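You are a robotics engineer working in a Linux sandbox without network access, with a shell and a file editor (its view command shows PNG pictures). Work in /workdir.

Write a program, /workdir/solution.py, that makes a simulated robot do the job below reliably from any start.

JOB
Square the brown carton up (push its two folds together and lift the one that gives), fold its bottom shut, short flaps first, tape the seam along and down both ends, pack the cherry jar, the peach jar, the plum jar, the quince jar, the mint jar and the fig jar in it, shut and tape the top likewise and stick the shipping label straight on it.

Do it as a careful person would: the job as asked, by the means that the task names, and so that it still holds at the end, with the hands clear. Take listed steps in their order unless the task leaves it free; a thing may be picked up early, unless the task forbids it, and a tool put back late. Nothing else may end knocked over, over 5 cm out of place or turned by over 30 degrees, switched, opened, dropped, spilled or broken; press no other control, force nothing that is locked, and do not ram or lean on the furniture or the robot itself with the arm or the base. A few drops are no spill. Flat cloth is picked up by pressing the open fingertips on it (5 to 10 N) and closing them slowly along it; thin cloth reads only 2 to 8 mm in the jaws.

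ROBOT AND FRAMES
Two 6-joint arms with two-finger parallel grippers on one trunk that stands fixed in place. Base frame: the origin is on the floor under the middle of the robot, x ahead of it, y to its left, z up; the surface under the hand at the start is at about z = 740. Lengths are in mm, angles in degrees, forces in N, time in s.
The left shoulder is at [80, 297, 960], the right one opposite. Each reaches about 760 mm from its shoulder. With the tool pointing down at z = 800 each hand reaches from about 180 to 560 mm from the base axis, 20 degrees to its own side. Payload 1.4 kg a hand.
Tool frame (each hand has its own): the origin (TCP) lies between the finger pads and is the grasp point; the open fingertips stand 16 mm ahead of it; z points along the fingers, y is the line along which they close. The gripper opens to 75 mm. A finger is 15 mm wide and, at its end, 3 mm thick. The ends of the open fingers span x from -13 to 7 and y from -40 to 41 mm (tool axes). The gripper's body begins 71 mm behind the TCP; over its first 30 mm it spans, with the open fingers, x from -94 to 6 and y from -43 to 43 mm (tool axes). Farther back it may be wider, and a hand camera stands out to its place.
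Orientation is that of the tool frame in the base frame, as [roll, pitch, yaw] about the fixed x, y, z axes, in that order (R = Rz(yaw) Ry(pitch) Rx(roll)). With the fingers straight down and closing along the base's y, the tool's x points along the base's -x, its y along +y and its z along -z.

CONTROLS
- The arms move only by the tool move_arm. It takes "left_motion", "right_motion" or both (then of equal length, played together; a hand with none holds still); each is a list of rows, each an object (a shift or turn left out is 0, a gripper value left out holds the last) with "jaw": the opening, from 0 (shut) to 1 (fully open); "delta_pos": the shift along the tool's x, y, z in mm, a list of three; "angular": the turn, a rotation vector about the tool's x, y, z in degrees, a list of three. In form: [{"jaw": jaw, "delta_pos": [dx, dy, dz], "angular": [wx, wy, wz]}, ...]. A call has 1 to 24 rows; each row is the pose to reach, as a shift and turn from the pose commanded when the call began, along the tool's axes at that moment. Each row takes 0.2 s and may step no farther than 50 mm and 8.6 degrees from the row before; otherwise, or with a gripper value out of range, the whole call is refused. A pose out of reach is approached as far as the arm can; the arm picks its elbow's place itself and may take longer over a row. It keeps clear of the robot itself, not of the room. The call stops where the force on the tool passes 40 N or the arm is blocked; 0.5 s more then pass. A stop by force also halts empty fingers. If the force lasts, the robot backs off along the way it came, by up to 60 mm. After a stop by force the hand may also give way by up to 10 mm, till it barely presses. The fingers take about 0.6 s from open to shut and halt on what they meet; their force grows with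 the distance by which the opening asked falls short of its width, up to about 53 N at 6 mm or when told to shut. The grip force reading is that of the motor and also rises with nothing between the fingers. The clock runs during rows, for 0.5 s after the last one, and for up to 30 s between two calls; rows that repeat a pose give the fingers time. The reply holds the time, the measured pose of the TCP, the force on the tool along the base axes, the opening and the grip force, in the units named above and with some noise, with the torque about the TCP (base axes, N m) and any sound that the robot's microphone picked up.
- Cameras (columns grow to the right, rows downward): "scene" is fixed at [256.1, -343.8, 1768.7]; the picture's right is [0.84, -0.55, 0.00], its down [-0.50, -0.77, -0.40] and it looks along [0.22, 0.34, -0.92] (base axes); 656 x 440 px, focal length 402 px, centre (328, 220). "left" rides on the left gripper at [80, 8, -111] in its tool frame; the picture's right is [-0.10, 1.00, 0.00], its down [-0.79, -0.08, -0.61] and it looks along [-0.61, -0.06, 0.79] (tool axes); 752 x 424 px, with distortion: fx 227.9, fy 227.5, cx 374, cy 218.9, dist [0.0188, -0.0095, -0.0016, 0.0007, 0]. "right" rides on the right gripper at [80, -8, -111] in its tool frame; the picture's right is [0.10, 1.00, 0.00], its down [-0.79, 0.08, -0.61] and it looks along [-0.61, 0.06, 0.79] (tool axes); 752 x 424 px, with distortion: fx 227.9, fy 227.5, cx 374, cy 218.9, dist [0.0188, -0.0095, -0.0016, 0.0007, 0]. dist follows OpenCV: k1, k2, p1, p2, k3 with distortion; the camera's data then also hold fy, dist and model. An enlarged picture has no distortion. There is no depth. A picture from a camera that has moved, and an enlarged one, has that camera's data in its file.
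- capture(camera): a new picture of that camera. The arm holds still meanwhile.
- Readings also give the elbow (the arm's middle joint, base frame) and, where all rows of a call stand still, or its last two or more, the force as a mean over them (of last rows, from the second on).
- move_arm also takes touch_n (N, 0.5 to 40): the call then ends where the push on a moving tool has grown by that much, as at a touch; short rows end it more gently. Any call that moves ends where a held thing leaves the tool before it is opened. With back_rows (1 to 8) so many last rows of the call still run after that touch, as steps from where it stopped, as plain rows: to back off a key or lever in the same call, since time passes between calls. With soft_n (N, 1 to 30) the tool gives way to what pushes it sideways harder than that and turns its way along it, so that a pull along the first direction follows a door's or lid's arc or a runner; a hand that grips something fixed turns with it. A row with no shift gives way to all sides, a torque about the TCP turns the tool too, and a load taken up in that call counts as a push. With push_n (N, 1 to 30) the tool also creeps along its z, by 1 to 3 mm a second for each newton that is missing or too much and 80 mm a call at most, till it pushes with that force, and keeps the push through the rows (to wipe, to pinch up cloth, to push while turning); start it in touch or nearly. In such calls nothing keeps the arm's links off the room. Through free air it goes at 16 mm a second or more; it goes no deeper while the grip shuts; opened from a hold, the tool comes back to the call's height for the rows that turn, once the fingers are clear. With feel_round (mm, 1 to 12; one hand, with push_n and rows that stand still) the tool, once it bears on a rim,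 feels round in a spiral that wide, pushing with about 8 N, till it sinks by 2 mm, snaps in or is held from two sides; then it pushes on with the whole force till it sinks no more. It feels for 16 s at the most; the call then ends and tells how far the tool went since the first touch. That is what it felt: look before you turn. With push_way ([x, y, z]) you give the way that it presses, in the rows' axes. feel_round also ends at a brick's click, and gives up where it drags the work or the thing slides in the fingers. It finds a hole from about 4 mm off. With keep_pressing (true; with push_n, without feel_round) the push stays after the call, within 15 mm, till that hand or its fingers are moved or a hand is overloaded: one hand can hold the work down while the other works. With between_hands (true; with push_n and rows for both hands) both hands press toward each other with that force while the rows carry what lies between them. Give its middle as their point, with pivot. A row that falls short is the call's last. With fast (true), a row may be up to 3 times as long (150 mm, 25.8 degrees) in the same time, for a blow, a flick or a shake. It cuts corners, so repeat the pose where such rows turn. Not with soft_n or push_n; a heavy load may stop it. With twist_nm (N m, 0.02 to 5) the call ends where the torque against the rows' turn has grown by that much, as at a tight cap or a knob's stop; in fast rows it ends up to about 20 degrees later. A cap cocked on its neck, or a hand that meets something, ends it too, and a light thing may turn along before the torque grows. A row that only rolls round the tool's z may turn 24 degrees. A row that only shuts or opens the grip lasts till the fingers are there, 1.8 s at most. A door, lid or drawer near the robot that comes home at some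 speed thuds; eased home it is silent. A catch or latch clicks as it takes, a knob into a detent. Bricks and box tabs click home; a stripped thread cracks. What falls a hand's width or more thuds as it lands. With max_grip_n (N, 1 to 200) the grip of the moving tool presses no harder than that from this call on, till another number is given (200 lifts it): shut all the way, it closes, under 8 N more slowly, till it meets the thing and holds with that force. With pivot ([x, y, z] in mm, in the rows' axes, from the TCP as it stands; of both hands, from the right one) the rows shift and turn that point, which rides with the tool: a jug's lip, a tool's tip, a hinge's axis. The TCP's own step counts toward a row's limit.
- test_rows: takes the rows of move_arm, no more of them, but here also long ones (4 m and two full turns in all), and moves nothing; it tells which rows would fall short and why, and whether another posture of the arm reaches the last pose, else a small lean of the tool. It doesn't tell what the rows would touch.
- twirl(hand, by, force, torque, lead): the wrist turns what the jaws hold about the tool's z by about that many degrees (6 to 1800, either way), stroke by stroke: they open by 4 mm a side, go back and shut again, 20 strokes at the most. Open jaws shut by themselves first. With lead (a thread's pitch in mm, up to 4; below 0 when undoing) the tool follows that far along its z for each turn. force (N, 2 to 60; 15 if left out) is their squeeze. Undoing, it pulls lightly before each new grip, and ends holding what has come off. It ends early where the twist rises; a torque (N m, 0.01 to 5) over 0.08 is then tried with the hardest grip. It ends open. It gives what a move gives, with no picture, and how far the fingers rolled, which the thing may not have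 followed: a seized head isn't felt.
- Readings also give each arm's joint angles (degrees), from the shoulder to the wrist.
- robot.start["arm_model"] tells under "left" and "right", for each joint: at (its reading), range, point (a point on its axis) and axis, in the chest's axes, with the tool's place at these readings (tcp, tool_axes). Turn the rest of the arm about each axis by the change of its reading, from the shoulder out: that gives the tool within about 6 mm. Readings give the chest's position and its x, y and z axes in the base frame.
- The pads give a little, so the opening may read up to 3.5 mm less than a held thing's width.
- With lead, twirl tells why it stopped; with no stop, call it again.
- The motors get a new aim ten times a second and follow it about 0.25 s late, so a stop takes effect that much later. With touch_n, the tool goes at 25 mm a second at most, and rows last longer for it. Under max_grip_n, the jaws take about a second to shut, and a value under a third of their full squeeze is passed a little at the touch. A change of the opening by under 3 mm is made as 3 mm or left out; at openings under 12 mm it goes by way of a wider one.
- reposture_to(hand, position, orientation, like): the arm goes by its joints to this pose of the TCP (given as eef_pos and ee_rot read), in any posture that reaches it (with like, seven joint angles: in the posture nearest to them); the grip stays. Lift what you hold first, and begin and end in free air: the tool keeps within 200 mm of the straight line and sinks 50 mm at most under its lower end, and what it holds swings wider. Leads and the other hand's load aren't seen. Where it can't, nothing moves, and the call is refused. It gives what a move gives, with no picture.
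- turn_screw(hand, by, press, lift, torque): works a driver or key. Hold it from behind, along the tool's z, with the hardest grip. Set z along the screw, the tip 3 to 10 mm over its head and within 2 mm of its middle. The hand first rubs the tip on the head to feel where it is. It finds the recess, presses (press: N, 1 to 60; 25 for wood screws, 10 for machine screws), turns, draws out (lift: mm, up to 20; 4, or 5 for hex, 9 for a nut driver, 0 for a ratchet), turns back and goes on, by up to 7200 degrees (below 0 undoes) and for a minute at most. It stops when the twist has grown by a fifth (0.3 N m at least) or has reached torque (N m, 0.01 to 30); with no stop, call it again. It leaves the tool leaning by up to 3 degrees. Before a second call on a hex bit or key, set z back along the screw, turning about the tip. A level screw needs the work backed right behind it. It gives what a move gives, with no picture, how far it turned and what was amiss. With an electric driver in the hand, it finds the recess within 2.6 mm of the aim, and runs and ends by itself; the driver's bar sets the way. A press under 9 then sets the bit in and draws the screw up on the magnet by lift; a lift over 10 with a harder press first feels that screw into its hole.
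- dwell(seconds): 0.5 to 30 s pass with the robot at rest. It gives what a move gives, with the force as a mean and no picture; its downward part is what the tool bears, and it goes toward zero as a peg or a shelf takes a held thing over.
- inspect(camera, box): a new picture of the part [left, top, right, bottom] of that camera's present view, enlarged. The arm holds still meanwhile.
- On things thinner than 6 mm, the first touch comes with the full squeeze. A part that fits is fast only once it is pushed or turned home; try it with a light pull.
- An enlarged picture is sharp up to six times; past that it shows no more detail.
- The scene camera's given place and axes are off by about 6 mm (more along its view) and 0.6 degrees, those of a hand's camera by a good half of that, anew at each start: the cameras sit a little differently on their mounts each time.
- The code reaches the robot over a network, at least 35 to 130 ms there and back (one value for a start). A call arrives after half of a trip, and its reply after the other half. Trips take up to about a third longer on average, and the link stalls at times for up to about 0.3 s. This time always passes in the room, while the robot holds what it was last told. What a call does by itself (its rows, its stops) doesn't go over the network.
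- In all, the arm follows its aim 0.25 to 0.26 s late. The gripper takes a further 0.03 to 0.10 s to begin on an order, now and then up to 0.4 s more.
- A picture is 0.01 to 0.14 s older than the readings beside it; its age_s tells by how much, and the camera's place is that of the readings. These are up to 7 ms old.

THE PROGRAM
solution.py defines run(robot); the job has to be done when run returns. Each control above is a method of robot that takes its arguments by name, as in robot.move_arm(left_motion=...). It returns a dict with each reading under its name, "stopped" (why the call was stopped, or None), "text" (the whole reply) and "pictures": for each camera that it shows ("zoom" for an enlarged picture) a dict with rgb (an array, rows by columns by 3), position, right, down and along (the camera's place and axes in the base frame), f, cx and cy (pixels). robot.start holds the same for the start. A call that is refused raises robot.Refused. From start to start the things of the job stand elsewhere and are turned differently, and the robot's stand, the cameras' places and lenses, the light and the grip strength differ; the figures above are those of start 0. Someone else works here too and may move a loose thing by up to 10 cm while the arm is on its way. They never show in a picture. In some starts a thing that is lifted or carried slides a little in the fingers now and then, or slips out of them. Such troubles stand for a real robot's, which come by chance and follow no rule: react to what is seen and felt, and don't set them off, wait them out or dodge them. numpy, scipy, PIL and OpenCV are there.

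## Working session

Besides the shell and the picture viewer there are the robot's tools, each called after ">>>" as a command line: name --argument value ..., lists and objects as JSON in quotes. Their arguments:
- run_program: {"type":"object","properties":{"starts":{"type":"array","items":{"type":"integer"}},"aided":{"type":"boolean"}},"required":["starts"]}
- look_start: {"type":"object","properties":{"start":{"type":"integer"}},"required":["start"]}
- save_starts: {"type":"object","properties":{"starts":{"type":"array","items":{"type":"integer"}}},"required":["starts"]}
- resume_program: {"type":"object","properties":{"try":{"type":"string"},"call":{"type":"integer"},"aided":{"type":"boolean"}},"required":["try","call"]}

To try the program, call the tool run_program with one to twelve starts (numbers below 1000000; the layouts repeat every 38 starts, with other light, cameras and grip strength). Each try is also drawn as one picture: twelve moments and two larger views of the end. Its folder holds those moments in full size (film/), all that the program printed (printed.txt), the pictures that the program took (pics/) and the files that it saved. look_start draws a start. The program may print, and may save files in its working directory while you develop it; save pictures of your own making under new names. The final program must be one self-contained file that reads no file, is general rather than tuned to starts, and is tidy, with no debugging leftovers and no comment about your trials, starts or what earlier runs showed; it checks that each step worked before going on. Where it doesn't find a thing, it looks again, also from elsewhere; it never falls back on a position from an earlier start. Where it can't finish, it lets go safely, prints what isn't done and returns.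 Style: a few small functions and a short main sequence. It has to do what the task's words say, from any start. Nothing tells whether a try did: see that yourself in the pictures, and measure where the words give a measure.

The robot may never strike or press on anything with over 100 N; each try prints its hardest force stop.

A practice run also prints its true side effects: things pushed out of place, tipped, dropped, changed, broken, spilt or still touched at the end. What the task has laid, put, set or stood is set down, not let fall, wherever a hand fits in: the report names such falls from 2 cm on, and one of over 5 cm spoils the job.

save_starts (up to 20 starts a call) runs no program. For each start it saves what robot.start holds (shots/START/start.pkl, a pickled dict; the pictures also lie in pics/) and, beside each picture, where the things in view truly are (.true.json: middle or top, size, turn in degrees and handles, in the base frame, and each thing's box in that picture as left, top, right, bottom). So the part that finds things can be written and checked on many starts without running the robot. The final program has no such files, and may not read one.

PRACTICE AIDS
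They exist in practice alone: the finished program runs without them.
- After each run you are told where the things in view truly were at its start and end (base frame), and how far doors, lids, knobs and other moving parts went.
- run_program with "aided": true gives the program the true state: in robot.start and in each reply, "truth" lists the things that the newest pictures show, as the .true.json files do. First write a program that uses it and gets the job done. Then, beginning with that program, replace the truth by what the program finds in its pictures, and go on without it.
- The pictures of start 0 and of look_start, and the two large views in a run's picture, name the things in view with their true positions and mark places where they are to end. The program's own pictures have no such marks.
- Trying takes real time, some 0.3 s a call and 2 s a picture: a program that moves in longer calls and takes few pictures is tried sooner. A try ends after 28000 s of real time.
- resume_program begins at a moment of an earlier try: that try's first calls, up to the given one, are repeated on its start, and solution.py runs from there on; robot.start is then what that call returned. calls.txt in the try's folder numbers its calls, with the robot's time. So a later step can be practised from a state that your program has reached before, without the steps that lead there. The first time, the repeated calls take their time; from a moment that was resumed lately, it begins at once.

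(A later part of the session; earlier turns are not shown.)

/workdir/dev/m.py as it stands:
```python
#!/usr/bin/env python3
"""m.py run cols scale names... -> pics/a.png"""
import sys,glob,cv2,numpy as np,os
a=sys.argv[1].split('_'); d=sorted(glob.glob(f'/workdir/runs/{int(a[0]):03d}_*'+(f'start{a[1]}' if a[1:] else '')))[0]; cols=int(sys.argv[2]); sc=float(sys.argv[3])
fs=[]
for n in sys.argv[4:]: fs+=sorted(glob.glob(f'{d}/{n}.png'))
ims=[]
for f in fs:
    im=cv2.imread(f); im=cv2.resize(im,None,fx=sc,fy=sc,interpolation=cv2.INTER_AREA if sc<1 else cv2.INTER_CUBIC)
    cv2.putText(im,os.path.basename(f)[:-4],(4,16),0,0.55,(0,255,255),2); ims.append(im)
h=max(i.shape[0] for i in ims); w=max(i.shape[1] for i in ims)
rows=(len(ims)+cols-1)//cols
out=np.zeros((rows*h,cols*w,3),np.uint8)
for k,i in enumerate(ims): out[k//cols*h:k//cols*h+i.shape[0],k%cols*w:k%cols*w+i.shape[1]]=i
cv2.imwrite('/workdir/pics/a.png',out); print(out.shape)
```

```bash
cd /workdir/src; cat tape.py pack.py; cat x2.py x4.py
```

```text
# ---------------------------------------------------------------- taping

ROLLER, TOP = vec(104.5, -60, 29), 47.7


def gun_at(x, z, slope, y=0):
    """The gun upright over the seam, with its roller's middle here and its handle rising by slope toward the robot."""
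    s, c = sincos(slope)
    return held((x, y, z), frame(-Y, vec(c, 0, -s)), ROLLER)


def astride(bend):
    """The open fingers on both long flaps at this bend: pose and opening."""
    point = flap_point(2, bend, 0, 53)
    return held((-47, 0, point[2]), rot(Y, -20) @ DOWN, (-3, 0, 16)), 2 * point[1]


BESIDE_SEAM = touching((-80, 62, TOP), rot(X, -30) @ rot(Y, -25) @ DOWN @ rot(Z, 10))
TAPE_WAY = [gun_at(*stop) for stop in ((148, 90, 85), (145, -10, 85), (127, 72, 83), (-105, 63, 75), (-113, 63, 55), (-128, 63, 48), (-136, 30, 42), (-128.5, -10, 42))]
TAPE_NEEDS = [(RIGHT, G @ WORK_GRIP) for G in TAPE_WAY] + [(BOTH, (BESIDE_SEAM, G @ WORK_GRIP)) for G in TAPE_WAY[4:6]]
TAPE_NEEDS += [(LEFT, T) for T in (astride(90)[0], raised(astride(50)[0], 30), BESIDE_SEAM, raised(BESIDE_SEAM, 30))]
TAPE_BODY = np.vstack([at(G, Gun().outline()) for G in TAPE_WAY[:3]])


def press_seam(cell, F):
    first = min(cell.room.carton.state[[4, 6]].min(), 60)
    T, opening = astride(first)
    cell.travel(LEFT, raised(F @ T, 30), jaw=opening)
    confirm(cell)
    for bend in np.linspace(first, 90, 4):
        T, opening = astride(bend)
        cell.go(LEFT, F @ T, jaw=opening, push=-0.5 * max(bend - 45, 0) * Z, step=6)


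def roll(cell, F, *stops, push=(0, 0), step=6):
    """Takes the roller through these stops. Returns whether tape was heard to come off the roll."""
    cell.heard = ''
    cell.go(RIGHT, *[F @ gun_at(*stop) @ cell.arm[RIGHT].grip for stop in stops], push=F[:3, :3] @ (push[0], 0, push[1]), step=step)
    return 'rip' in cell.heard


def tape_end(cell, F, x, slope, first, last):
    """Rolls on the end wall at x from one height to another, and again harder if no tape comes."""
    way = -np.sign(x)
    for force in (7, 10):
        roll(cell, F, (x - 10 * way, first, slope))
        roll(cell, F, (x, first, slope), step=4)
        roll(cell, F, *[(x, first, slope)] * 2, push=(force * way, 0))
        if roll(cell, F, (x, last, slope), push=(force * way, 0)):
            return roll(cell, F, (x, last, slope), (x - 8 * way, last, slope))
        roll(cell, F, (x - 10 * way, last, slope))
    raise Trouble('the tape does not stick to the end')


def draw_tape(cell, F):
    """Rolls up the far end, along the seam and down the near end; the left hand makes way once the roller holds the flaps."""
    roll(cell, F, (148, 90, 85), (145, 0, 85), step=25)
    tape_end(cell, F, 128, 85, -10, 34)
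    roll(cell, F, (134, 72, 83), (104, 70, 83), (98, 64, 83))
    roll(cell, F, (96, 63, 83), (96, 62, 83), push=(0, -12))
    cell.lift(25, LEFT)
    cell.go(LEFT, raised(F @ BESIDE_SEAM, 30), jaw=0)
    cell.press({LEFT: F @ BESIDE_SEAM}, {LEFT: -18 * Z})
    if not roll(cell, F, (60, 62, 82), (20, 62, 80), (-20, 62, 78), (-60, 62, 76), (-102, 62, 75), push=(0, -11), step=10):
        raise Trouble('the tape does not stick to the seam')
    roll(cell, F, (-110, 64, 55), (-128, 65, 48), (-138, 50, 42), step=8)
    tape_end(cell, F, -128, 42, 32, -10)
    roll(cell, F, (-145, 35, 58), (-140, 70, 75), (-100, 100, 82), (-40, 130, 82, -50), step=12)
    cell.room.carton.state[4:8] = 90


def tape_seam(cell):
    if cell.room.carton.state[[4, 6]].min() < 89:
        F = bring(cell, TAPE_NEEDS, TAPE_BODY, 1)
        take_gun(cell, [WORK_GRIP])
        cell.travel(RIGHT, F @ gun_at(140, 130, 80, -110) @ cell.arm[RIGHT].grip)
        press_seam(cell, F)
        if not check_gun(cell) or margin(RIGHT, F @ TAPE_WAY @ cell.arm[RIGHT].grip).min() < 0:
            raise Trouble('the gun has slipped in the fingers')
        cell.arm[RIGHT].spot = at(inv(cell.arm[RIGHT].grip), ROLLER)
        draw_tape(cell, F)
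        cell.lift(40, LEFT)
        cell.rest(LEFT)
        put(cell, RIGHT, cell.room.gun_park)
    check_flaps(cell, (0, 2), 52)


# ---------------------------------------------------------------- packing

SLOTS = [(row, end) for row in (1, -1) for end in (1, -1, 0)]


def into_slot(row, end, up=0, back=0):
    """The tool with a jar in a slot. A jar at an end goes in leaning, so that the hand clears the short flap, and rocks upright."""
    return pose((end * (45 - back), 39 * row, up - 39.7 - 4 * (end == 0)), rot(Y, -15 * end)) @ pose((25 * end, 0, 55), frame(-Z, row * Y))


def way_in(row, end):
    over = [pose((35 * end, 39 * row, height), rot(Y, -lean) @ frame(-Z, row * Y)) for height, lean in ((192, 14), (115, 4 + 6 * end))]
    return over + [into_slot(row, end, 25, 12), into_slot(row, end, 8)]


PACK_NEEDS = [(LEFT, T) for slot in SLOTS for T in way_in(*slot)]


def pack_jar(cell, row, end):
    F, room = bring(cell, PACK_NEEDS, enough=2 if cell.room.packed else 7), cell.room
    jar = max(room.jars, key=lambda jar: min(jar_grip(cell, LEFT, jar, (0,))[1], 9) - jar.state[1] / 200)
    take(cell, LEFT, jar, lambda: jar_grip(cell, LEFT, jar, (0,))[0])
    way = [F @ T for T in way_in(row, end)]
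    cell.travel(LEFT, way[0])
    confirm(cell)
    cell.go(LEFT, *way[1:], step=15)
    cell.go(LEFT, F @ into_slot(row, end, -1), step=4)
    cell.release(LEFT, (*at(F, (70 * end, 39 * row, 0))[:2], 0), 73 if end else 57)
    room.jars.remove(jar)
    room.packed.append(jar)
    cell.go(LEFT, F @ into_slot(row, end, 30), step=10)
    cell.go(LEFT, F @ into_slot(row, end, 45, 15), way[1], way[0])
    see_carton(cell)


def pack_jars(cell):
    while cell.room.jars:
        pack_jar(cell, *SLOTS[len(cell.room.packed)])


# ---------------------------------------------------------------- labelling

def nip(x, z, skew, y=0):
    """The fingertips here, pointing along x and 30 degrees down, to hold the label's end by its faces."""
    return held((x, y, z), rot(Y, 30) @ rot(Z, skew) @ frame(X, -Y))


def laying(skew):
    """The way that lays the drooping label on the flap, from its far end on."""
    return [nip(x, TOP + height, skew, -42) for x, height in ((0, 90), (-6, 68), (-22, 45), (-31, 28), (-39, 6))]


def dab(x, height=0):
    return touching((x, -38, TOP + height), rot(X, 20) @ rot(Y, -25) @ DOWN)


def peel_label(cell, skew):
    label = cell.room.label
    if not refind([cell.look(RIGHT, at(label.pose(), (0, 0, 75)), 260)], label):
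        raise Trouble('the label is not on its feeder')
    L = label.pose()
    cell.travel(RIGHT, L @ nip(-87, 82, skew), jaw=30)
    cell.go(RIGHT, L @ nip(-40, 75, skew), step=8)
    cell.go(RIGHT, L @ nip(-37, 85, skew), step=4)
    cell.grip(RIGHT, 0)
    cell.go(RIGHT, L @ nip(-35, 115, skew), step=5)
    cell.go(RIGHT, L @ nip(-32, 155, skew), L @ nip(-45, 200, skew), step=10)


def stick_label(cell):
    label, skews = cell.room.label, (-15, 0, 15, 30)
    options = [[label.pose() @ nip(x, z, skew) for x, z in ((-87, 82), (-37, 85), (-32, 155), (-45, 200))] for skew in skews]
    skew = skews[cell.easiest(RIGHT, options, [label], 30, np.abs(vec(*skews) - 25) / 15, 8)[0]]
    cell.room.kept = cell.room.gun_home.solids()
    F = bring(cell, [(RIGHT, T) for T in laying(skew) + [nip(-100, TOP + 60, skew, -42), dab(38), dab(-38)]], enough=4)
    peel_label(cell, skew)
    way = [F @ T for T in laying(skew)]
    cell.go(RIGHT, *sweep(RIGHT, cell.goal(RIGHT), raised(way[0], 30)), way[0])
    cell.go(RIGHT, *way[1:], step=4)
    cell.go(RIGHT, F @ nip(-41, TOP + 12, skew, -42), jaw=12, hold=2)
    cell.go(RIGHT, F @ nip(-53, TOP + 18, skew, -42), F @ nip(-76, TOP + 26, skew, -42), step=4)
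    cell.go(RIGHT, F @ nip(-100, TOP + 60, skew, -42), step=15)
    cell.travel(RIGHT, F @ dab(38, 40), jaw=0)
    for x in (38, 0, -38):
        cell.press({RIGHT: [F @ dab(x, 20), F @ dab(x)]}, {RIGHT: -10 * Z})
        cell.lift(20, RIGHT)
    cell.rest()

_go = Rig.move
def _m(self, paths, *a, **k):
    names = [f.name for f in traceback.extract_stack()]
    w = [f for f in traceback.extract_stack() if f.name in WATCH]
    if not w or 'travel' in names or 'confirm' in names: return _go(self, paths, *a, **k)
    paths = {s: [p] if isinstance(p, np.ndarray) else list(p) for s, p in paths.items()}; n = max(map(len, paths.values()))
    p0 = {s: self.arm[s].push for s in paths}; chunk = CHUNK if w[-1].name in SPLIT else 999
    for lo in range(0, n, chunk):
        hi = min(lo + chunk, n); kk = dict(k)
        if k.get('push'): kk['push'] = {s: p0[s] + (np.asarray(v) - p0[s]) * hi / n for s, v in k['push'].items()}
        _go(self, {s: p[lo:hi] or p[-1:] for s, p in paths.items()}, *a, **kk)
        tag = f'{w[-1].name[:6]}:{w[-1].lineno}'
        if w[-1].name in HAND and list(paths) == [RIGHT]:
            cv2.imwrite(f'h{D.n:04d}.jpg', self.call('inspect', camera='right', box=[290, 130, 480, 260])['pictures']['zoom']['rgb'][:, :, ::-1])
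        if w[-1].name in SNAP:
            snap(f'm{D.n:04d}', vec(*self.room.carton.state[:2], 800)); t = truth()
            tag += ' ' + ' '.join(sorted(''.join(w[0] for w in k.split()) + ':%.0f' % v['now'] for k, v in t.items() if 'now' in v and 1.0 < abs(v['now']) < 177 and abs(v['now'] - 2) > .5))
            if 'brown carton' in t: tag += f" fw{np.round(t['brown carton']['centre'])}"
        show(tag, SIDES if w[-1].name in SPLIT else list(paths))
Rig.move = _m
WATCH = SNAP = HAND = SPLIT = (); CHUNK = 3
TRIES=1; WATCH=SNAP=SPLIT=('open_tube',); CHUNK=3
```

```bash
free -m; cat /sys/fs/cgroup/memory.max /sys/fs/cgroup/memory.peak /sys/fs/cgroup/memory.events 2>/dev/null; df -h /workdir | tail -1; cd /workdir/src; cat sight.py
```

```text
               total        used        free      shared  buff/cache   available
Mem:            3984         334        3543          13         339        3650
Swap:              0           0           0
/dev/vda        252G  5.4G   76G   7% /


# ---------------------------------------------------------------- seeing

JITTER = vec(1, 1, 1, 0.25, 0.25, 0.25)
# Finger and body of a hand as corners in tool axes; a finger's y counts from its pad.
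FINGER = np.array([(x, y, z) for x, t, z in ((7, 3, 16), (-11, 3, 16), (9, 9, -12), (-45, 9, -20), (9, 24, -55), (-90, 24, -55)) for y in (0, t)], float)
PALM = np.vstack([grid((-94, 7), (-44, 44), (-62, -90)), grid((-75, -13), (-32, 32), (-190,))])
CAMERA = grid((62, 108), (-24, 24), (-105, -150))


def hand_parts(width):
    return [(FINGER + (0, width / 2, 0)) * (1, k, 1) for k in (1, -1)] + [PALM, CAMERA]


class View:
    """A hand camera's picture, undistorted and evenly bright, and where it was taken from."""

    def __init__(self, arm, other, picture):
        self.arm, self.faults, self.shake = arm, faults(arm.side, arm.angles), np.zeros(6)
        self.tool = nudged(arm.reading, self.faults[:, :6] @ arm.slack())
        axes = frame(picture['along'], picture['right'])
        self.mount = inv(arm.reading) @ pose(picture['position'], axes)
        self.lens = np.array([[picture['f'], 0, picture['cx']], [0, picture.get('fy', picture['f']), picture['cy']], [0, 0, 1]])
        maps = cv2.initUndistortRectifyMap(self.lens, picture.get('dist'), None, self.lens, picture['rgb'].shape[1::-1], cv2.CV_32F)
        rgb = cv2.GaussianBlur(cv2.remap(picture['rgb'].astype('f4'), *maps, cv2.INTER_CUBIC, borderMode=cv2.BORDER_REPLICATE), (0, 0), 0.6)
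        self.clear = self.unhidden(rgb.shape[:2], other)
        self.rgb = rgb * np.float32(105 / rgb.mean())
        self.tints = tints(*self.rgb.transpose(2, 0, 1))

    def unhidden(self, shape, other):
        """Which pixels neither the hand's own parts nor the other hand cover."""
        own = [at(self.camera() @ inv(self.mount), part) for part in hand_parts(self.arm.width)[:3]]
        hidden = np.zeros(shape, np.uint8)
        for part in own + [at(other.true(), part) for part in hand_parts(other.width)]:
            pixels, depth = self.project(part)
            if (depth > 20).sum() > 2:
                cv2.fillConvexPoly(hidden, cv2.convexHull(pixels[depth > 20].astype(np.int32)), 1)
        hidden[[0, -1]] = hidden[:, [0, -1]] = 1
        return cv2.dilate(hidden, np.ones((9, 9))) == 0

    def camera(self, twist=0):
        return nudged(self.tool, self.faults @ self.arm.fault + self.shake + twist) @ self.mount

    def project(self, points, twist=0):
        local = at(inv(self.camera(twist)), points) @ self.lens.T
        return local[..., :2] / np.maximum(local[..., 2:], 1), local[..., 2]

    def sample(self, image, points):
        """The image's values at these points of the room, and whether each is in view."""
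        pixels, depth = self.project(points)
        u, v = np.moveaxis(np.clip(pixels + 0.5, 0, np.array(self.clear.shape[::-1]) - 1).astype(int), -1, 0)
        return image[v, u], self.clear[v, u] & (depth > 20)


def tints(r, g, b):
    """For each colour a map from -1 (surely not) to 1 (surely so)."""
    total = r + g + b + 20
    warm, red = (r - b) / total, (r - g) / total
    scores = {'card': np.minimum((warm - 0.03) / 0.04, (0.2 - red) / 0.04), 'red': ((r - 2 * g + b) / total - 0.12) / 0.08,
              'white': (np.minimum(np.minimum(r, g), b) - 125) / 45, 'teal': np.minimum((-warm - 0.04) / 0.03, (-red - 0.045) / 0.025)}
    return {name: np.clip(score, -1, 1) for name, score in scores.items()}


def normals(faces):
    return unit(np.cross(faces[:, 1] - faces[:, 0], faces[:, 2] - faces[:, 1]))


def covering(faces, eye, points):
    """Where on the sight line from the eye (0) to each point (1) the nearest face lies; inf if there is none."""
    rays, corners, n = (points - eye).T, faces - eye, normals(faces)
    sides = np.cross(corners, np.roll(corners, -1, 1)) @ rays
    share = (n * corners[:, 0]).sum(1)[:, None] / np.minimum(n @ rays, -1e-9)
    return np.where((sides <= 0).all(1), share, np.inf).min(0)


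class Outline:
    """Points on the edges of a thing that a view should show, each with the direction across its edge."""

    def __init__(self, view, thing, state, spacing):
        faces, self.thing, self.eye = thing.faces(state), thing, view.camera()[:3, 3]
        n, ends = normals(faces), np.roll(faces, -1, 1)
        lengths = norm(ends - faces, axis=2)
        lit = ((self.eye - faces[:, 0]) * n).sum(1) > 0
        lit &= (lengths[:, :2].min(1) > 4) | (n[:, 2] > 0.5)
        counts = (np.round(lengths / spacing + 0.2) * lit[:, None]).astype(int).ravel()
        self.face, self.corner = np.divmod(np.repeat(np.arange(len(counts)), counts), faces.shape[1])
        self.share = np.concatenate([(np.arange(c) + 0.5) / max(c, 1) for c in counts])[:, None]
        self.faces, self.points = faces[lit], self.at(faces)
        self.across = unit(np.cross((ends - faces)[self.face, self.corner], n[self.face]))
        self.shown = self.cover(-0.3) > 0.985
        self.rim = np.isinf(self.cover(0.8))
        self.along = unit((ends - faces)[self.face, self.corner])

    def at(self, faces):
        return (1 - self.share) * faces[self.face, self.corner] + self.share * np.roll(faces, -1, 1)[self.face, self.corner]

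    def cover(self, offset):
        return covering(self.faces, self.eye, self.points + offset * self.across) if len(self.points) else np.zeros(0)

    def probes(self, offset):
        """Pairs of points just inside and just outside the thing's rim."""
        good = self.rim & np.isfinite(self.cover(-offset)) & np.isinf(self.cover(offset))
        return (self.points + np.multiply.outer((-offset, offset), self.across))[:, good]


def contrast(views, thing, moves, offsets):
    """For each of these moves of the thing: how many probes of its rim the views bear out, and how many they show."""
    borne = shown = np.zeros(len(moves))
    for view in views:
        outline = Outline(view, thing, thing.state, max(10, 2.5 * offsets[0]))
        probes = np.hstack([outline.probes(offset) for offset in offsets])
        (inner, seen), (outer, also) = [view.sample(view.tints[thing.colour], at(moves, p)) for p in probes]
        borne, shown = borne + (seen * also * (inner - outer) / 2).sum(1), shown + (seen * also).sum(1)
    return borne, shown


def moves_about(centre, shifts, turns):
    moves = np.tile(np.eye(4), (len(turns), 1, 1))
    moves[:, :3, :3] = Rotation.from_rotvec(turns, degrees=True).as_matrix()
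    moves[:, :3, 3] = centre - moves[:, :3, :3] @ centre + shifts
    return moves


def spread(bounds, steps):
    return grid(*[step * np.arange(-(bound // step), bound // step + 1) for bound, step in zip(bounds, steps)])


def search(views, thing, radius, swing, step):
    """The shift (x, y, yaw) within these bounds that lays the thing's rim best on the views."""
    size = np.ptp(thing.faces(thing.state).reshape(-1, 3), axis=0).max()
    steps = vec(step, step, np.degrees(2 * step / size))
    shifts = spread((radius, radius, swing), steps)
    borne, shown = contrast(views, thing, moves_about(vec(*thing.state[:2], 0), shifts * (1, 1, 0), shifts * Z), (step, 2.5 * step))
    return shifts[(borne - 0.15 * shown - 0.05 * norm(shifts / steps, axis=1)).argmax()]


def aim_error(view, thing):
    """The twist of the hand, about its camera, that lays the thing's rim best on the view."""
    camera = view.camera()
    turns = spread((11, 11, 8), (1.2, 1.2, 2)) @ camera[:3, :3].T
    moves = moves_about(camera[:3, 3], 0, turns)
    borne, shown = contrast([view], thing, moves, (10, 25))
    return gap(view.tool, inv(moves[(borne - 0.15 * shown - 0.1 * norm(turns, axis=1)).argmax()]) @ view.tool)


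def edges(view, outline, reach):
    """Finds the picture's edge within reach pixels of each point: which are in view, which were found, where, and their normals."""
    start, depth = view.project(outline.points)
    normal = unit(view.project(outline.points + 0.1 * outline.along)[0] - start + 1e-9) @ [[0, 1], [-1, 0]]
    steps = np.arange(-reach - 3, reach + 3.01, 0.25)
    u, v = np.moveaxis(start[:, None] + steps[:, None] * normal[:, None], -1, 0).astype('f4')
    profile, tint, clear = [cv2.remap(image, u, v, cv2.INTER_LINEAR) for image in (view.rgb, view.tints[outline.thing.colour], view.clear.astype('f4'))]
    if reach > 4:
        slope = -60 * gaussian_filter1d(tint, reach, axis=1, order=1) * reach * outline.rim[:, None]
    else:
        slope = 4 * norm(gaussian_filter1d(profile, 2, axis=1, order=1), axis=2) * (np.roll(tint, 10, 1) > -0.5)
    peaks = (slope >= np.roll(slope, 1, 1)) & (slope > np.roll(slope, -1, 1)) & (np.abs(steps) <= reach)
    best = (slope * peaks * np.exp(-(steps / reach) ** 2)).argmax(1)
    seen = outline.shown & (depth > 30) & (clear[:, len(steps) // 2] > 0.9)
    return seen, seen & ((slope * peaks * clear)[np.arange(len(best)), best] > 9), start + steps[best, None] * normal, normal


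def refine(view, thing, doubt, shake=0, reaches=(6, 4, 3, 2, 2)):
    """Fits the thing's state, and the arms' faults as far as doubt (the covariance of both) allows, to the view's edges.

    Returns the change of state and faults, its covariance, and the share of the rim that lies on an edge.
    """
    n, first = len(thing.state), 24 * SIDES.index(view.arm.side)
    prior, twisting = block_diag(doubt, np.diag(JITTER ** 2)), np.zeros((6, n + 54))
    twisting[:, n + first:n + first + 24], twisting[:, -6:] = view.faults, np.eye(6)
    x, after, support = np.r_[np.zeros(n + 48), shake + np.zeros(6)], prior, 0.0
    for reach in reaches:
        view.shake, state = twisting @ x, thing.state + x[:n]
        outline = Outline(view, thing, state, 7)
        if not outline.shown.any():
            break
        seen, found, target, normal = edges(view, outline, reach)

        def miss(points, twist=0):
            return ((target - view.project(points, twist)[0]) * normal).sum(1)[found]

        error = miss(outline.points)
        J = np.array([error - miss(outline.points, d) for d in 0.01 * np.eye(6)]).T @ twisting / 0.01
        for k in np.flatnonzero(doubt.diagonal()[:n]):
            J[:, k] = (error - miss(outline.at(thing.faces(state + 0.01 * np.eye(n)[k])))) / 0.01
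        dx = np.zeros_like(x)
        for scale in (reach, reach / 2, reach / 4):
            weight = np.where(outline.rim[found], 1.0, 0.3) / (1 + ((error - J @ dx) / scale) ** 2) / max(1, scale)
            after = np.linalg.solve(np.eye(len(x)) + prior @ (J.T * weight) @ J, prior)
            dx = after @ (J.T * weight) @ (error + J @ x) - x
        x = x + dx
        support = (outline.rim[found] & (np.abs(error - J @ dx) < 1.2)).sum() / max((seen & outline.rim).sum(), thing.fewest)
    view.shake = np.zeros(6)
    return x[:-6], after[:-6, :-6], support
```

```bash
cd /workdir/src; cat things.py; cat m.py o.py
```

```text
# ---------------------------------------------------------------- the things

CARD, FLAP, LID = 3.5, 75.3, 61.0
BOX_SIDES = np.array([(0, 1, 3, 2), (4, 6, 7, 5), (0, 4, 5, 1), (2, 3, 7, 6), (0, 2, 6, 4), (1, 5, 7, 3)])
UNIT_BOX = grid((0, 1), (0, 1), (0, 1))


def disc(x, y, z, radius, count=12):
    s, c = np.multiply(sincos(np.arange(count) * 360 / count), radius / np.cos(np.pi / count))
    return np.column_stack([x + c, y + s, z + 0 * s])


def corners(low, high):
    return vec(*low) + UNIT_BOX * (vec(*high) - low)


def skin(low, high):
    """Points on the edges of a cuboid."""
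    spots = grid(*[np.linspace(0, 1, 5)] * 3)
    return vec(*low) + spots[(spots % 1 == 0).sum(1) > 1] * (vec(*high) - low)


def solid(low, high, radius=0, T=np.eye(4)):
    """A cuboid, or one widened sideways by a radius: its pose, half size and that radius."""
    return T @ pose((vec(*low) + high) / 2), (vec(*high) - low) / 2, radius


def distance(points, T, half, radius):
    d = np.abs(at(inv(T), points)) - half
    side = norm(np.maximum(d[..., :2], 0), axis=-1) + np.minimum(d[..., :2].max(-1), 0) - radius
    return np.hypot(np.maximum(side, 0), np.maximum(d[..., 2], 0)) + np.minimum(np.maximum(side, d[..., 2]), 0)


class Thing:
    """Something rigid on the table, known by its faces of one colour. Its state is x, y and yaw."""
    name = colour = shape = parts = None
    swing, fewest = 40, 25

    def __init__(self, state=(0, 0, 0)):
        self.state = vec(*state)

    def faces(self, state):
        return at(self.pose(state), np.array([np.pad(face, ((0, len(self.shape[0]) - len(face)), (0, 0)), 'edge') for face in self.shape], float))

    def pose(self, state=None):
        return placed(*self.state if state is None else state)

    def solids(self):
        return [(self.pose() @ T, half, radius) for T, half, radius in self.parts]

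    def outline(self):
        """Points on its skin, in its own axes."""
        rings = [at(T, corners(-half, half)[:, None] + disc(0, 0, 0, radius)) for T, half, radius in self.parts]
        return np.unique(np.concatenate(rings).reshape(-1, 3).round(), axis=0)

    def spread(self):
        return vec(7, 7, self.swing / 10)


class Jar(Thing):
    name, colour, moves = 'jar', 'white', 0
    weight, centre, width, opening = 1.5, (0, 0, 30), 49, 68
    shape, parts = [disc(0, 0, LID, 19.7)], [solid((0, 0, 0), (0, 0, LID), 25)]


class Hub(Thing):
    colour, swing, shape = 'red', 0, [disc(0, 0, 54, 37.4)]


class Gun(Thing):
    """The tape gun on its side: origin under the hub of the roll, x from the handle toward the roller."""
    name, colour, shape = 'tape gun', 'red', [*Hub.shape, *corners((-188, -37.3, 14.5), (-59.5, -16.7, 43))[BOX_SIDES]]
    weight, centre, width, opening = 4.5, (-2.5, -12, 29), 21.5, 55
    parts = [solid((0, 0, 0), (0, 0, 58), 52), solid((-188, -38, 10), (-50, -16, 43)), solid((40, -75, 0), (120, -20, 56))]


class HeldGun(Gun):
    """The gun in the jaws. Its state is how far it has slid along its own axes, and turned about the jaws."""
    shape = [disc(0, 0, 54, 38, 36)]

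    def __init__(self, tool, grip):
        super().__init__((0, 0, 0, 0))
        self.tool, self.grip = tool, grip

    def pose(self, state=None):
        *slide, pitch = self.state if state is None else state
        return self.tool @ inv(self.grip) @ held(self.grip[:3, 3] + slide, rot(Y, pitch), self.grip[:3, 3])


class Label(Thing):
    """The label on its feeder: x runs from its free end along it."""
    name, colour, shape = 'label', 'white', corners((-57, -38, 74), (57, 38, 75))[BOX_SIDES[5:]]
    parts = [solid((-34, -60, 0), (86, 60, 75)), solid((-57, -38, 70), (-30, 38, 76))]


class Board(Thing):
    """The leaning sheet of instructions behind the work."""
    name, colour, shape = 'instruction sheet', 'white', [np.array([(0, 210, 0), (0, -210, 0), (135, -210, 265), (135, 210, 265)])]
    parts = [solid((0, -210, 0), (120, 210, 297), 0, pose((0, 0, 0), rot(Y, 27)))]


class Carton:
    """The carton. Its own axes: x along the seam, z along the tube. Walls and flaps count -y, +x, +y, -x.

    Its state is x, y, yaw, the walls' corner angle, and how far the four flaps at +z and the four at -z are bent in.
    """
    name, colour, swing, fewest = 'carton', 'card', 40, 40
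    LYING = np.column_stack([Y, Z, X])

    def __init__(self, state=(0, 0, 0, 178, *[0] * 8)):
        self.state, self.axes, self.else_forms = vec(*state), self.LYING, []

    def slabs(self, state):
        """The corners of the twelve panels in the carton's own axes."""
        s, c = sincos(state[3])
        slant, slabs = 75 * vec(c, s, 0), []
        folds = [-110 * X - slant, 110 * X - slant, 110 * X + slant, -110 * X + slant]
        for k, (a, b) in enumerate(zip(folds, folds[1:] + folds[:1])):
            along = unit(b - a)
            hinge, inset, out = (42, 2.8 * along, np.cross(along, Z)) if k % 2 else (46, 2 * along, np.cross(along, Z))
            slabs.append((a - hinge * Z, b - a, 2 * hinge * Z, CARD * out))
            for end, bend, first, last in ((1, state[4 + k], a + inset, b - inset), (-1, state[8 + k], b - inset, a + inset)):
                s, c = sincos(bend)
                thickness = CARD * (c * out + end * s * Z)
                slabs.append((first + end * hinge * Z + (CARD * out - thickness) / 2, last - first, FLAP * (end * c * Z - s * out), thickness))
        slabs = np.array(slabs)
        return slabs[:, :1] + UNIT_BOX @ slabs[:, 1:]

    def pose(self, state=None):
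        """Where the carton's own axes lie as it rests on the table."""
        state = self.state if state is None else state
        return placed(*state[:3], TABLE - (self.slabs(state) @ self.axes[2]).min()) @ pose((0, 0, 0), self.axes)

    def faces(self, state):
        slabs = self.slabs(state)[slice(3, 9) if self.state[3] > 172 else slice(12)]
        return at(self.pose(state), slabs[:, BOX_SIDES].reshape(-1, 4, 3))

    def bounds(self):
        points = self.slabs(self.state).reshape(-1, 3)
        return points.min(0), points.max(0)

    def solids(self):
        return [solid(*self.bounds(), 0, self.pose())]

    def spread(self):
        """How well its state is known before a fit; flaps that it rests on or that lie flat are taken as they are."""
        return vec(6, 6, 3, *[0] * 9) if self.state[3] > 172 else vec(6, 6, 3, 3, *[5] * 4, *[0] * 4)
#!/usr/bin/env python3
"""m.py cols scale run/name ... (globs) -> pics/a.png"""
import sys,glob,cv2,numpy as np
fs=[f for a in sys.argv[3:] for f in sorted(glob.glob('/workdir/runs/'+a+('' if '.' in a else '.jpg')))]; c=int(sys.argv[1]); s=float(sys.argv[2]); ims=[]
for f in fs:
    i=cv2.imread(f); h,w=int(440*s),int(700*s); k=min(h/i.shape[0],w/i.shape[1]); i=cv2.resize(i,None,fx=k,fy=k,interpolation=cv2.INTER_AREA)[:h,:w]
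    o=np.zeros((h,w,3),np.uint8); o[:i.shape[0],:i.shape[1]]=i; cv2.putText(o,f[14:-4].replace('start',''),(3,13),0,.45,(0,255,255),1); ims.append(o)
while len(ims)%c: ims.append(ims[0]*0)
cv2.imwrite('/workdir/pics/a.png',np.vstack([np.hstack(ims[i:i+c]) for i in range(0,len(ims),c)]))
"""offline: from o import *; cell = state('060_start0', 3)"""
import pickle, io, glob, json, time, types
_P='geo arms sight things room plan survey fetch shift square fold tape pack main'.split()
exec(compile(''.join(open(f'/workdir/src/{p}.py').read() for p in _P),'sol','exec'))
np.set_printoptions(precision=1, suppress=True, linewidth=220)
class _U(pickle.Unpickler):
    def persistent_load(self, n): return globals()[n]
def state(run,k):
    st,scene,n=_U(open(f'/workdir/runs/{run}/mark{k}.pkl','rb')).load(); c=Cell.__new__(Cell); c.__dict__.update(st); return c
def views_of(run,k=1):
    c=state(run,k); out=[]
    first={s:json.load(open(f'/workdir/runs/{run}/pics/000_{s}.json')) for s in SIDES}; c0=state(run,0)
    for f in sorted(glob.glob(f'/workdir/runs/{run}/pics/*.json'))[3:]:
        side=f[f.rindex('_')+1:-5]
        if side not in SIDES: continue
        p=json.load(open(f)); p['rgb']=cv2.imread(f[:-4]+'png')[:,:,::-1]; p={a:np.array(b) if isinstance(b,list) else b for a,b in p.items()}
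        cam=lambda p: pose(p['position'],frame(vec(*p['along']),vec(*p['right'])))
        a=c.arm[side]; a.reading=a.told=cam(p)@inv(inv(c0.arm[side].reading)@cam(first[side])); a.angles=joints(side,a.reading); a.width=0
        o=c.arm[OTHER[side]]; o.reading=o.told=REST[o.side]; o.angles=joints(o.side,o.reading)
        v=View(a,o,p); v.name=f[f.rindex('/')+1:-5]; out.append(v)
    return c,out
def mont(ims,cols,sc=1):
    ims=[cv2.resize(i,None,fx=sc,fy=sc,interpolation=cv2.INTER_AREA) for i in ims]
    while len(ims)%cols: ims.append(ims[0]*0)
    cv2.imwrite('/workdir/pics/a.png',np.vstack([np.hstack(ims[i:i+cols]) for i in range(0,len(ims),cols)]))
def bgr(v): return np.clip(v.rgb[:,:,::-1]*np.where(v.clear,1,.6)[...,None],0,255).astype(np.uint8)
def ortho(v,c,z,r=45,k=1.2):
    n=int(2*r*k); g=grid(np.linspace(r,-r,n),np.linspace(r,-r,n))+c[:2]; u,d=v.project(np.column_stack([g,np.full(len(g),z)]))
    return cv2.remap(bgr(v),u.reshape(n,n,2).astype('f4'),None,cv2.INTER_LINEAR)
def mkview(c,run,name):
    side=name.split('_')[1]; base=f'/workdir/runs/{run}/pics/{name}'
    p=json.load(open(base+'.json')); p['rgb']=cv2.imread(base+'.png')[:,:,::-1]; p={a:np.array(b) if isinstance(b,list) else b for a,b in p.items()}
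    cam=lambda p: pose(p['position'],frame(vec(*p['along']),vec(*p['right'])))
    root=run if glob.glob(f'/workdir/runs/{run}/mark0.pkl') else max(r[14:-10] for r in glob.glob('/workdir/runs/*_'+run.split('_')[1]+'/mark0.pkl') if r[14:17]<=run[:3])
    first=json.load(open(f'/workdir/runs/{root}/pics/000_{side}.json')); c0=state(root,0)
    a=c.arm[side]; a.reading=a.told=cam(p)@inv(inv(c0.arm[side].reading)@cam(first)); a.angles=joints(side,a.reading); a.width=0
    o=c.arm[OTHER[side]]; o.reading=o.told=REST[o.side]; o.angles=joints(o.side,o.reading)
    return View(a,o,p)
def drawn(v,things,crop=None):
    im=bgr(v)
    for t in things:
        o=Outline(v,t,t.state,7); u,z=v.project(o.points)
        for j in np.flatnonzero(o.shown&(z>20)): cv2.circle(im,tuple(np.clip(u[j],-9,2000).round().astype(int).tolist()),0,(0,255,0) if o.rim[j] else (255,255,0),-1)
    if crop:
        u=np.clip(v.project(vec(*things[0].state[:2],850))[0].astype(int),crop,(752-crop,424-crop)); im=im[u[1]-crop:u[1]+crop,u[0]-crop:u[0]+crop]
    return im
```

```bash
dmesg 2>/dev/null | grep -i -E "oom|killed" | tail -5; cd /workdir/src; for s in 2 4 7; do sed -n '/^== 7/,$p' /workdir/runs/093_start$s/log.txt | head -14 | cut -c1-220; done; ./m.py 3 0.7 093_start2/s6 093_start2/tr4 093_start4/s6 093_start4/tr3 093_start7/s6 093_start7/tr2
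```

```text
== 7 turn_over call 362 t 789
 shift ['left', 'right'] to [420 -20] -7 ease 14
TROUBLE 4 the carton was not found see_carton:1067 < tip_over:1378 < turn_over:1384
 [383] | l [282 229 1069] off [2 -0 1] P[0 -1 1] w0.0 | r [281 -232 1069] off [1 -3 1] P[2 3 -2] w0.0
 [384] tr4 est [370 -13 -7 90 90 90 90 90] sup [0.0, 0.0, 0.0] true [282 1 861] az -8 up -1.00 bbf:90 bw:90 fbf:90 lbf:90 lw:90 rbf:90 rw:90
TROUBLE 5 the carton was not found see_carton:1067
 [398] | l [282 228 1069] off [3 -1 1] P[0 -1 0] w0.0 | r [280 -230 1069] off [1 -1 1] P[1 2 -1] w0.0
 [399] tr5 est [370 -13 -7 90 90 90 90 90] sup [0.0, 0.0, 0.0] true [283 1 861] az -8 up -1.00 bbf:89 bw:90 fbf:90 lbf:90 lw:90 rbf:90 rw:90
TROUBLE 6 no hand can move the carton plan_shift:1330 < tip_over:1368 < turn_over:1384
 [410] | l [280 229 1069] off [1 -0 1] P[1 -1 -1] w0.0 | r [281 -230 1068] off [1 -1 0] P[0 -1 1] w0.0
 [411] tr6 est [284 -4 -12 86 90 90 90 90] sup [0.0, 0.0, 0.73] true [283 1 861] az -8 up -1.00 bbf:89 bw:90 fbf:90 lbf:90 lw:90 rbf:90 rw:90
TROUBLE 7 the carton was not found see_carton:1067
 [425] | l [281 230 1068] off [1 1 -1] P[-1 -0 -0] w0.0 | r [278 -230 1067] off [-1 -1 -1] P[-1 1 1] w0.0
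 [426] tr7 est [284 -4 -12 86 90 90 90 90] sup [0.0, 0.0, 0.0] true [283 1 861] az -8 up -1.00 bbf:88 bw:90 fbf:90 lbf:90 lw:90 rbf:90 rw:90
== 7 turn_over call 368 t 775
 shift ['left', 'right'] to [435 40] 0 ease 14
 shift ['left', 'right'] to [435 -60] 0 ease 10
TROUBLE 3 the carton was not found see_carton:1067 < tip_over:1378 < turn_over:1384
 [407] | l [281 227 1070] off [1 -2 2] P[1 -1 -3] w0.0 | r [275 -229 1067] off [-5 -0 -1] P[-0 0 1] w0.0
 [408] tr3 est [385 -60 0 91 90 90 90 90] sup [0.0, 0.0, 0.0] true [277 -62 862] az -1 up -0.96 bbf:89 btf:1 bw:89 fbf:90 lbf:90 lw:91 rbf:90
TROUBLE 4 the carton was not found see_carton:1067
 [422] | l [278 226 1069] off [-2 -3 1] P[0 0 -0] w0.0 | r [275 -229 1067] off [-4 0 -1] P[-0 0 0] w0.0
 [423] tr4 est [385 -60 0 91 90 90 90 90] sup [0.0, 0.0, 0.0] true [277 -62 862] az -1 up -0.96 bbf:89 btf:1 bw:89 fbf:90 lbf:90 lw:91 rbf:90
TROUBLE 5 the carton was not found see_carton:1067
 [437] | l [279 229 1069] off [-1 0 0] P[0 -1 -0] w0.0 | r [276 -230 1068] off [-3 -1 -0] P[0 1 -1] w0.0
 [438] tr5 est [385 -60 0 91 90 90 90 90] sup [0.0, 0.0, 0.0] true [277 -62 862] az -1 up -0.96 bbf:88 btf:1 bw:89 fbf:90 lbf:90 lw:91 rbf:90
TROUBLE 6 the carton was not found see_carton:1067
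 [452] | l [281 229 1068] off [2 0 0] P[-1 -0 1] w0.0 | r [275 -228 1067] off [-4 1 -1] P[-1 -0 2] w0.0
== 7 turn_over call 310 t 661
 shift ['left', 'right'] to [405 -20] -7 ease 16
 shift ['left', 'right'] to [390 0] -7 ease 17
 shift ['left', 'right'] to [405 -20] -7 ease 20
 shift ['left', 'right'] to [405 -60] 0 ease 18
TROUBLE 2 the carton does not turn over turn_over:1386
 [371] | l [278 231 1067] off [-1 2 -1] P[-1 1 1] w0.0 | r [276 -229 1068] off [-4 0 -0] P[1 -1 -1] w0.0
 [372] tr2 est [383 -91 11 91 90 90 90 90] sup [0.64, 0.0, 0.81] true [389 -97 788] az 10 up 1.00 btf:56 bw:90 ftf:1 lbf:90 ltf:1 lw:90 rtf:0
 shift ['left', 'right'] to [405 20] 0 ease 19
 shift ['left', 'right'] to [405 20] 0 ease 19
 shift ['left', 'right'] to [405 20] 0 ease 19
 shift ['left', 'right'] to [405 20] 0 ease 19
TROUBLE 3 the carton does not turn over turn_over:1386
 [440] | l [277 230 1067] off [-2 1 -1] P[-0 1 0] w0.0 | r [275 -231 1068] off [-4 -2 -0] P[1 -0 -3] w0.0
```

View /workdir/pics/a.png

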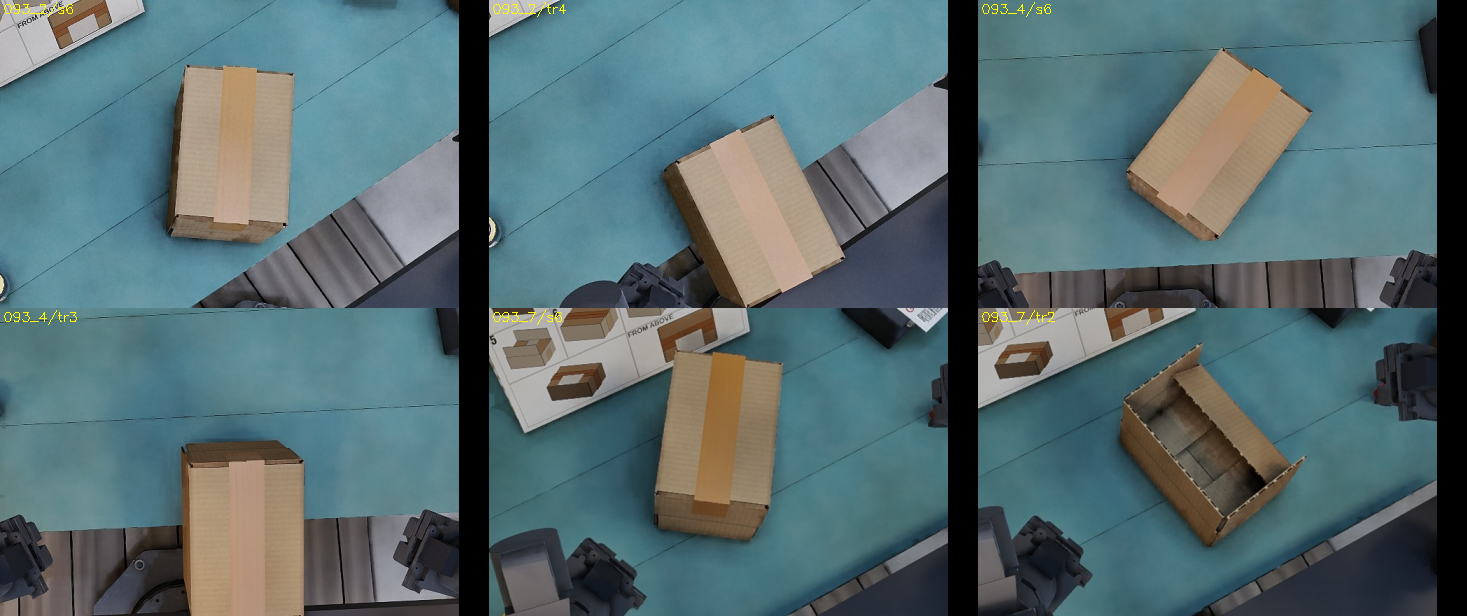

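```bash
cd /workdir/src; sed -n '/^== 3/,$p' /workdir/runs/093_start6/log.txt | cut -c1-220 | head -30; sed -n '/^== 2/,$p' /workdir/runs/093_start31/log.txt | cut -c1-220 | head -24;  sed -n 120,133p /workdir/runs/093_start6/calls.txt; ./m.py 3 0.7 093_start6/tr2 093_start6/v2_3 093_start31/tr1 093_start31/tr2 093_start31/tr4 093_start4/tr2
```

```text
== 3 square_up call 104 t 233
 shift ['left', 'right'] to [465 40] 15 ease 17
 at [457 31 12] ease 12
 [131] STOP stopped in row 1 (right hand): the force on the tool passed its limit at 47 N (the re []
TROUBLE 2 stopped in row 1 (right hand): the force on the to check:323 < touch_down:336 < skim:1437 < hook_flap:1452 < square_up:1534
 [133] | l [482 39 759] off [-0 -0 -0] P[0 -0 -2] w0.0 | r [327 -81 740] off [-0 -0 -0] P[2 1 -2] w56.1
 [134] tr2 est [457 31 12 178 0 0 0 0] sup [0.95, 1.0, 0.99] bbf:0 btf:0 bw:178 fbf:0 ftf:0 ltf:0 lw:2
 at [457 30 12] ease 12
 [153] STOP stopped in row 1 (right hand): the force on the tool passed its limit at 46 N (the re []
TROUBLE 3 stopped in row 1 (right hand): the force on the to check:323 < touch_down:336 < skim:1437 < hook_flap:1452 < square_up:1534
 [155] | l [481 39 758] off [-0 -0 -0] P[0 -0 -2] w0.0 | r [328 -81 740] off [-0 -0 -0] P[1 0 -2] w55.5
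 [156] tr3 est [457 30 12 178 0 0 0 0] sup [0.99, 0.99, 0.97] bbf:0 btf:0 bw:178 fbf:0 ftf:0 ltf:0 lw:2
 at [458 29 12] ease 12
 [175] STOP stopped in row 1 (right hand): the force on the tool passed its limit at 49 N (the re []
TROUBLE 4 stopped in row 1 (right hand): the force on the to check:323 < touch_down:336 < skim:1437 < hook_flap:1452 < square_up:1534
 [177] | l [482 39 759] off [-0 -0 -0] P[0 -1 -2] w0.0 | r [329 -81 740] off [-0 -0 -0] P[0 0 -1] w56.4
 [178] tr4 est [458 29 12 178 0 0 0 0] sup [0.97, 1.0, 0.99] bbf:0 btf:0 bw:178 fbf:0 ftf:0 ltf:0 lw:2
 at [457 30 12] ease 12
 [197] STOP stopped in row 1 (right hand): the force on the tool passed its limit at 48 N (the re []
TROUBLE 5 stopped in row 1 (right hand): the force on the to check:323 < touch_down:336 < skim:1437 < hook_flap:1452 < square_up:1534
 [199] | l [483 40 758] off [-0 -0 -0] P[0 -1 -2] w0.0 | r [329 -82 741] off [-0 -0 -0] P[-1 -0 1] w55.8
 [200] tr5 est [457 30 12 178 0 0 0 0] sup [0.99, 1.0, 0.99] bbf:0 btf:0 bw:178 fbf:0 ftf:0 ltf:0 lw:2
 at [457 29 12] ease 12
 [219] STOP stopped in row 1 (right hand): the force on the tool passed its limit at 46 N (the re []
TROUBLE 6 stopped in row 1 (right hand): the force on the to check:323 < touch_down:336 < skim:1437 < hook_flap:1452 < square_up:1534
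 [221] | l [481 39 758] off [-0 -0 -0] P[0 -1 -2] w0.0 | r [327 -83 740] off [-0 -0 -0] P[1 0 -1] w56.1
 [222] tr6 est [457 29 12 178 0 0 0 0] sup [0.99, 0.99, 0.99] bbf:0 btf:0 bw:178 fbf:0 ftf:0 ltf:0 lw:2
FAILED AssertionError() 
 [222] | l [481 39 758] off [-0 -0 -0] P[0 -1 -2] w0.0 | r [327 -83 740] off [-0 -0 -0] P[1 0 -1] w56.1
 [223] fail est [457 29 12 178 0 0 0 0] sup [0.99, 0.99, 0.99] bbf:0 btf:0 bw:178 fbf:0 ftf:0 ltf:0 lw:2
== 2 park_gun call 97 t 215
 put tape gun r [508 -302 -2] -> [380 -600 -100] w 21.7
 [103] STOP stopped in row 18 (right hand): the arm was blocked; the commanded pose is now the me []
TROUBLE 1 stopped in row 18 (right hand): the arm was blocke check:323 < travel:930 < put:1128 < park_gun:1210
 [105] | l [356 472 855] off [-0 -0 -0] P[0 -0 0] w68.0 | r [421 -363 914] off [-0 -0 -0] P[-1 1 -4] w21.7
 [106] tr1 est [529 -34 10 178 0 0 0 0] sup [0.7] bbf:0 btf:0 bw:178 lbf:0 rbf:-0
 put tape gun r [508 -302 -2] -> [508 -302 -2] w 21.7
 gun in hand [-20.3 -1.5 -1.7 10.8] 0.28 rest pitch 10.6 [-137 -19 23]
 put tape gun r [542 -310 -3] -> [395 -600 -100] w 21.7
 gun in hand [-9.2 0.4 0.3 15.4] 0.2 rest pitch -0.2 [-135 -34 30]
== 3 square_up call 136 t 300
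 at [530 -34 10] ease 6
 [142] STOP stopped in row 3 (left hand): the force on the tool passed its limit at 43 N (the rea []
TROUBLE 2 stopped in row 3 (left hand): the force on the too check:323 < hook_flap:1451 < square_up:1534
 [144] | l [562 -49 824] off [-0 -0 -0] P[2 -9 -26] w0.0 | r [423 -129 808] off [-0 -0 -0] P[0 0 -0] w55.9
 [145] tr2 est [530 -34 10 178 0 0 0 0] sup [0.77, 0.81, 0.79] bbf:0 bw:178 fbf:0 ftf:0 lbf:0 ltf:0 lw:2
 [150] STOP stopped in row 17 (left hand): the arm was blocked; the commanded pose is now the mea []
TROUBLE 3 stopped in row 17 (left hand): the arm was blocked check:323 < travel:930 < rest:937 < see_carton:1058
 [152] | l [283 230 1064] off [-0 -0 -0] P[-2 2 7] w0.0 | r [415 -134 874] off [-0 -0 -0] P[0 -0 0] w74.9
 [153] tr3 est [530 -34 10 178 0 0 0 0] sup [0.77, 0.81, 0.79] bbf:0 btf:0 bw:178 fbf:0 ftf:0 lbf:0 lw:2
 shift ['left', 'right'] to [510 -40] 15 ease 18
 at [515 -42 12] ease 15
TROUBLE 4 the flap is not in the fingers check_flap_held:1475 < open_tube:1491 < square_up:1534
 [203] | l [539 -33 796] off [-0 -2 -1] P[-1 4 6] w0.0 | r [465 -138 778] off [3 -1 3] P[-0 1 -0] w0.0
120 278.6 s move_arm
121 279.6 s reposture_to
122 280.6 s move_arm
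123 280.9 s capture
124 281.3 s capture
125 283.5 s move_arm
126 284.9 s move_arm
127 286.4 s move_arm
128 288.0 s move_arm
129 289.0 s move_arm
130 290.1 s move_arm
131 291.3 s move_arm
132 292.3 s reposture_to
133 293.4 s reposture_to
```

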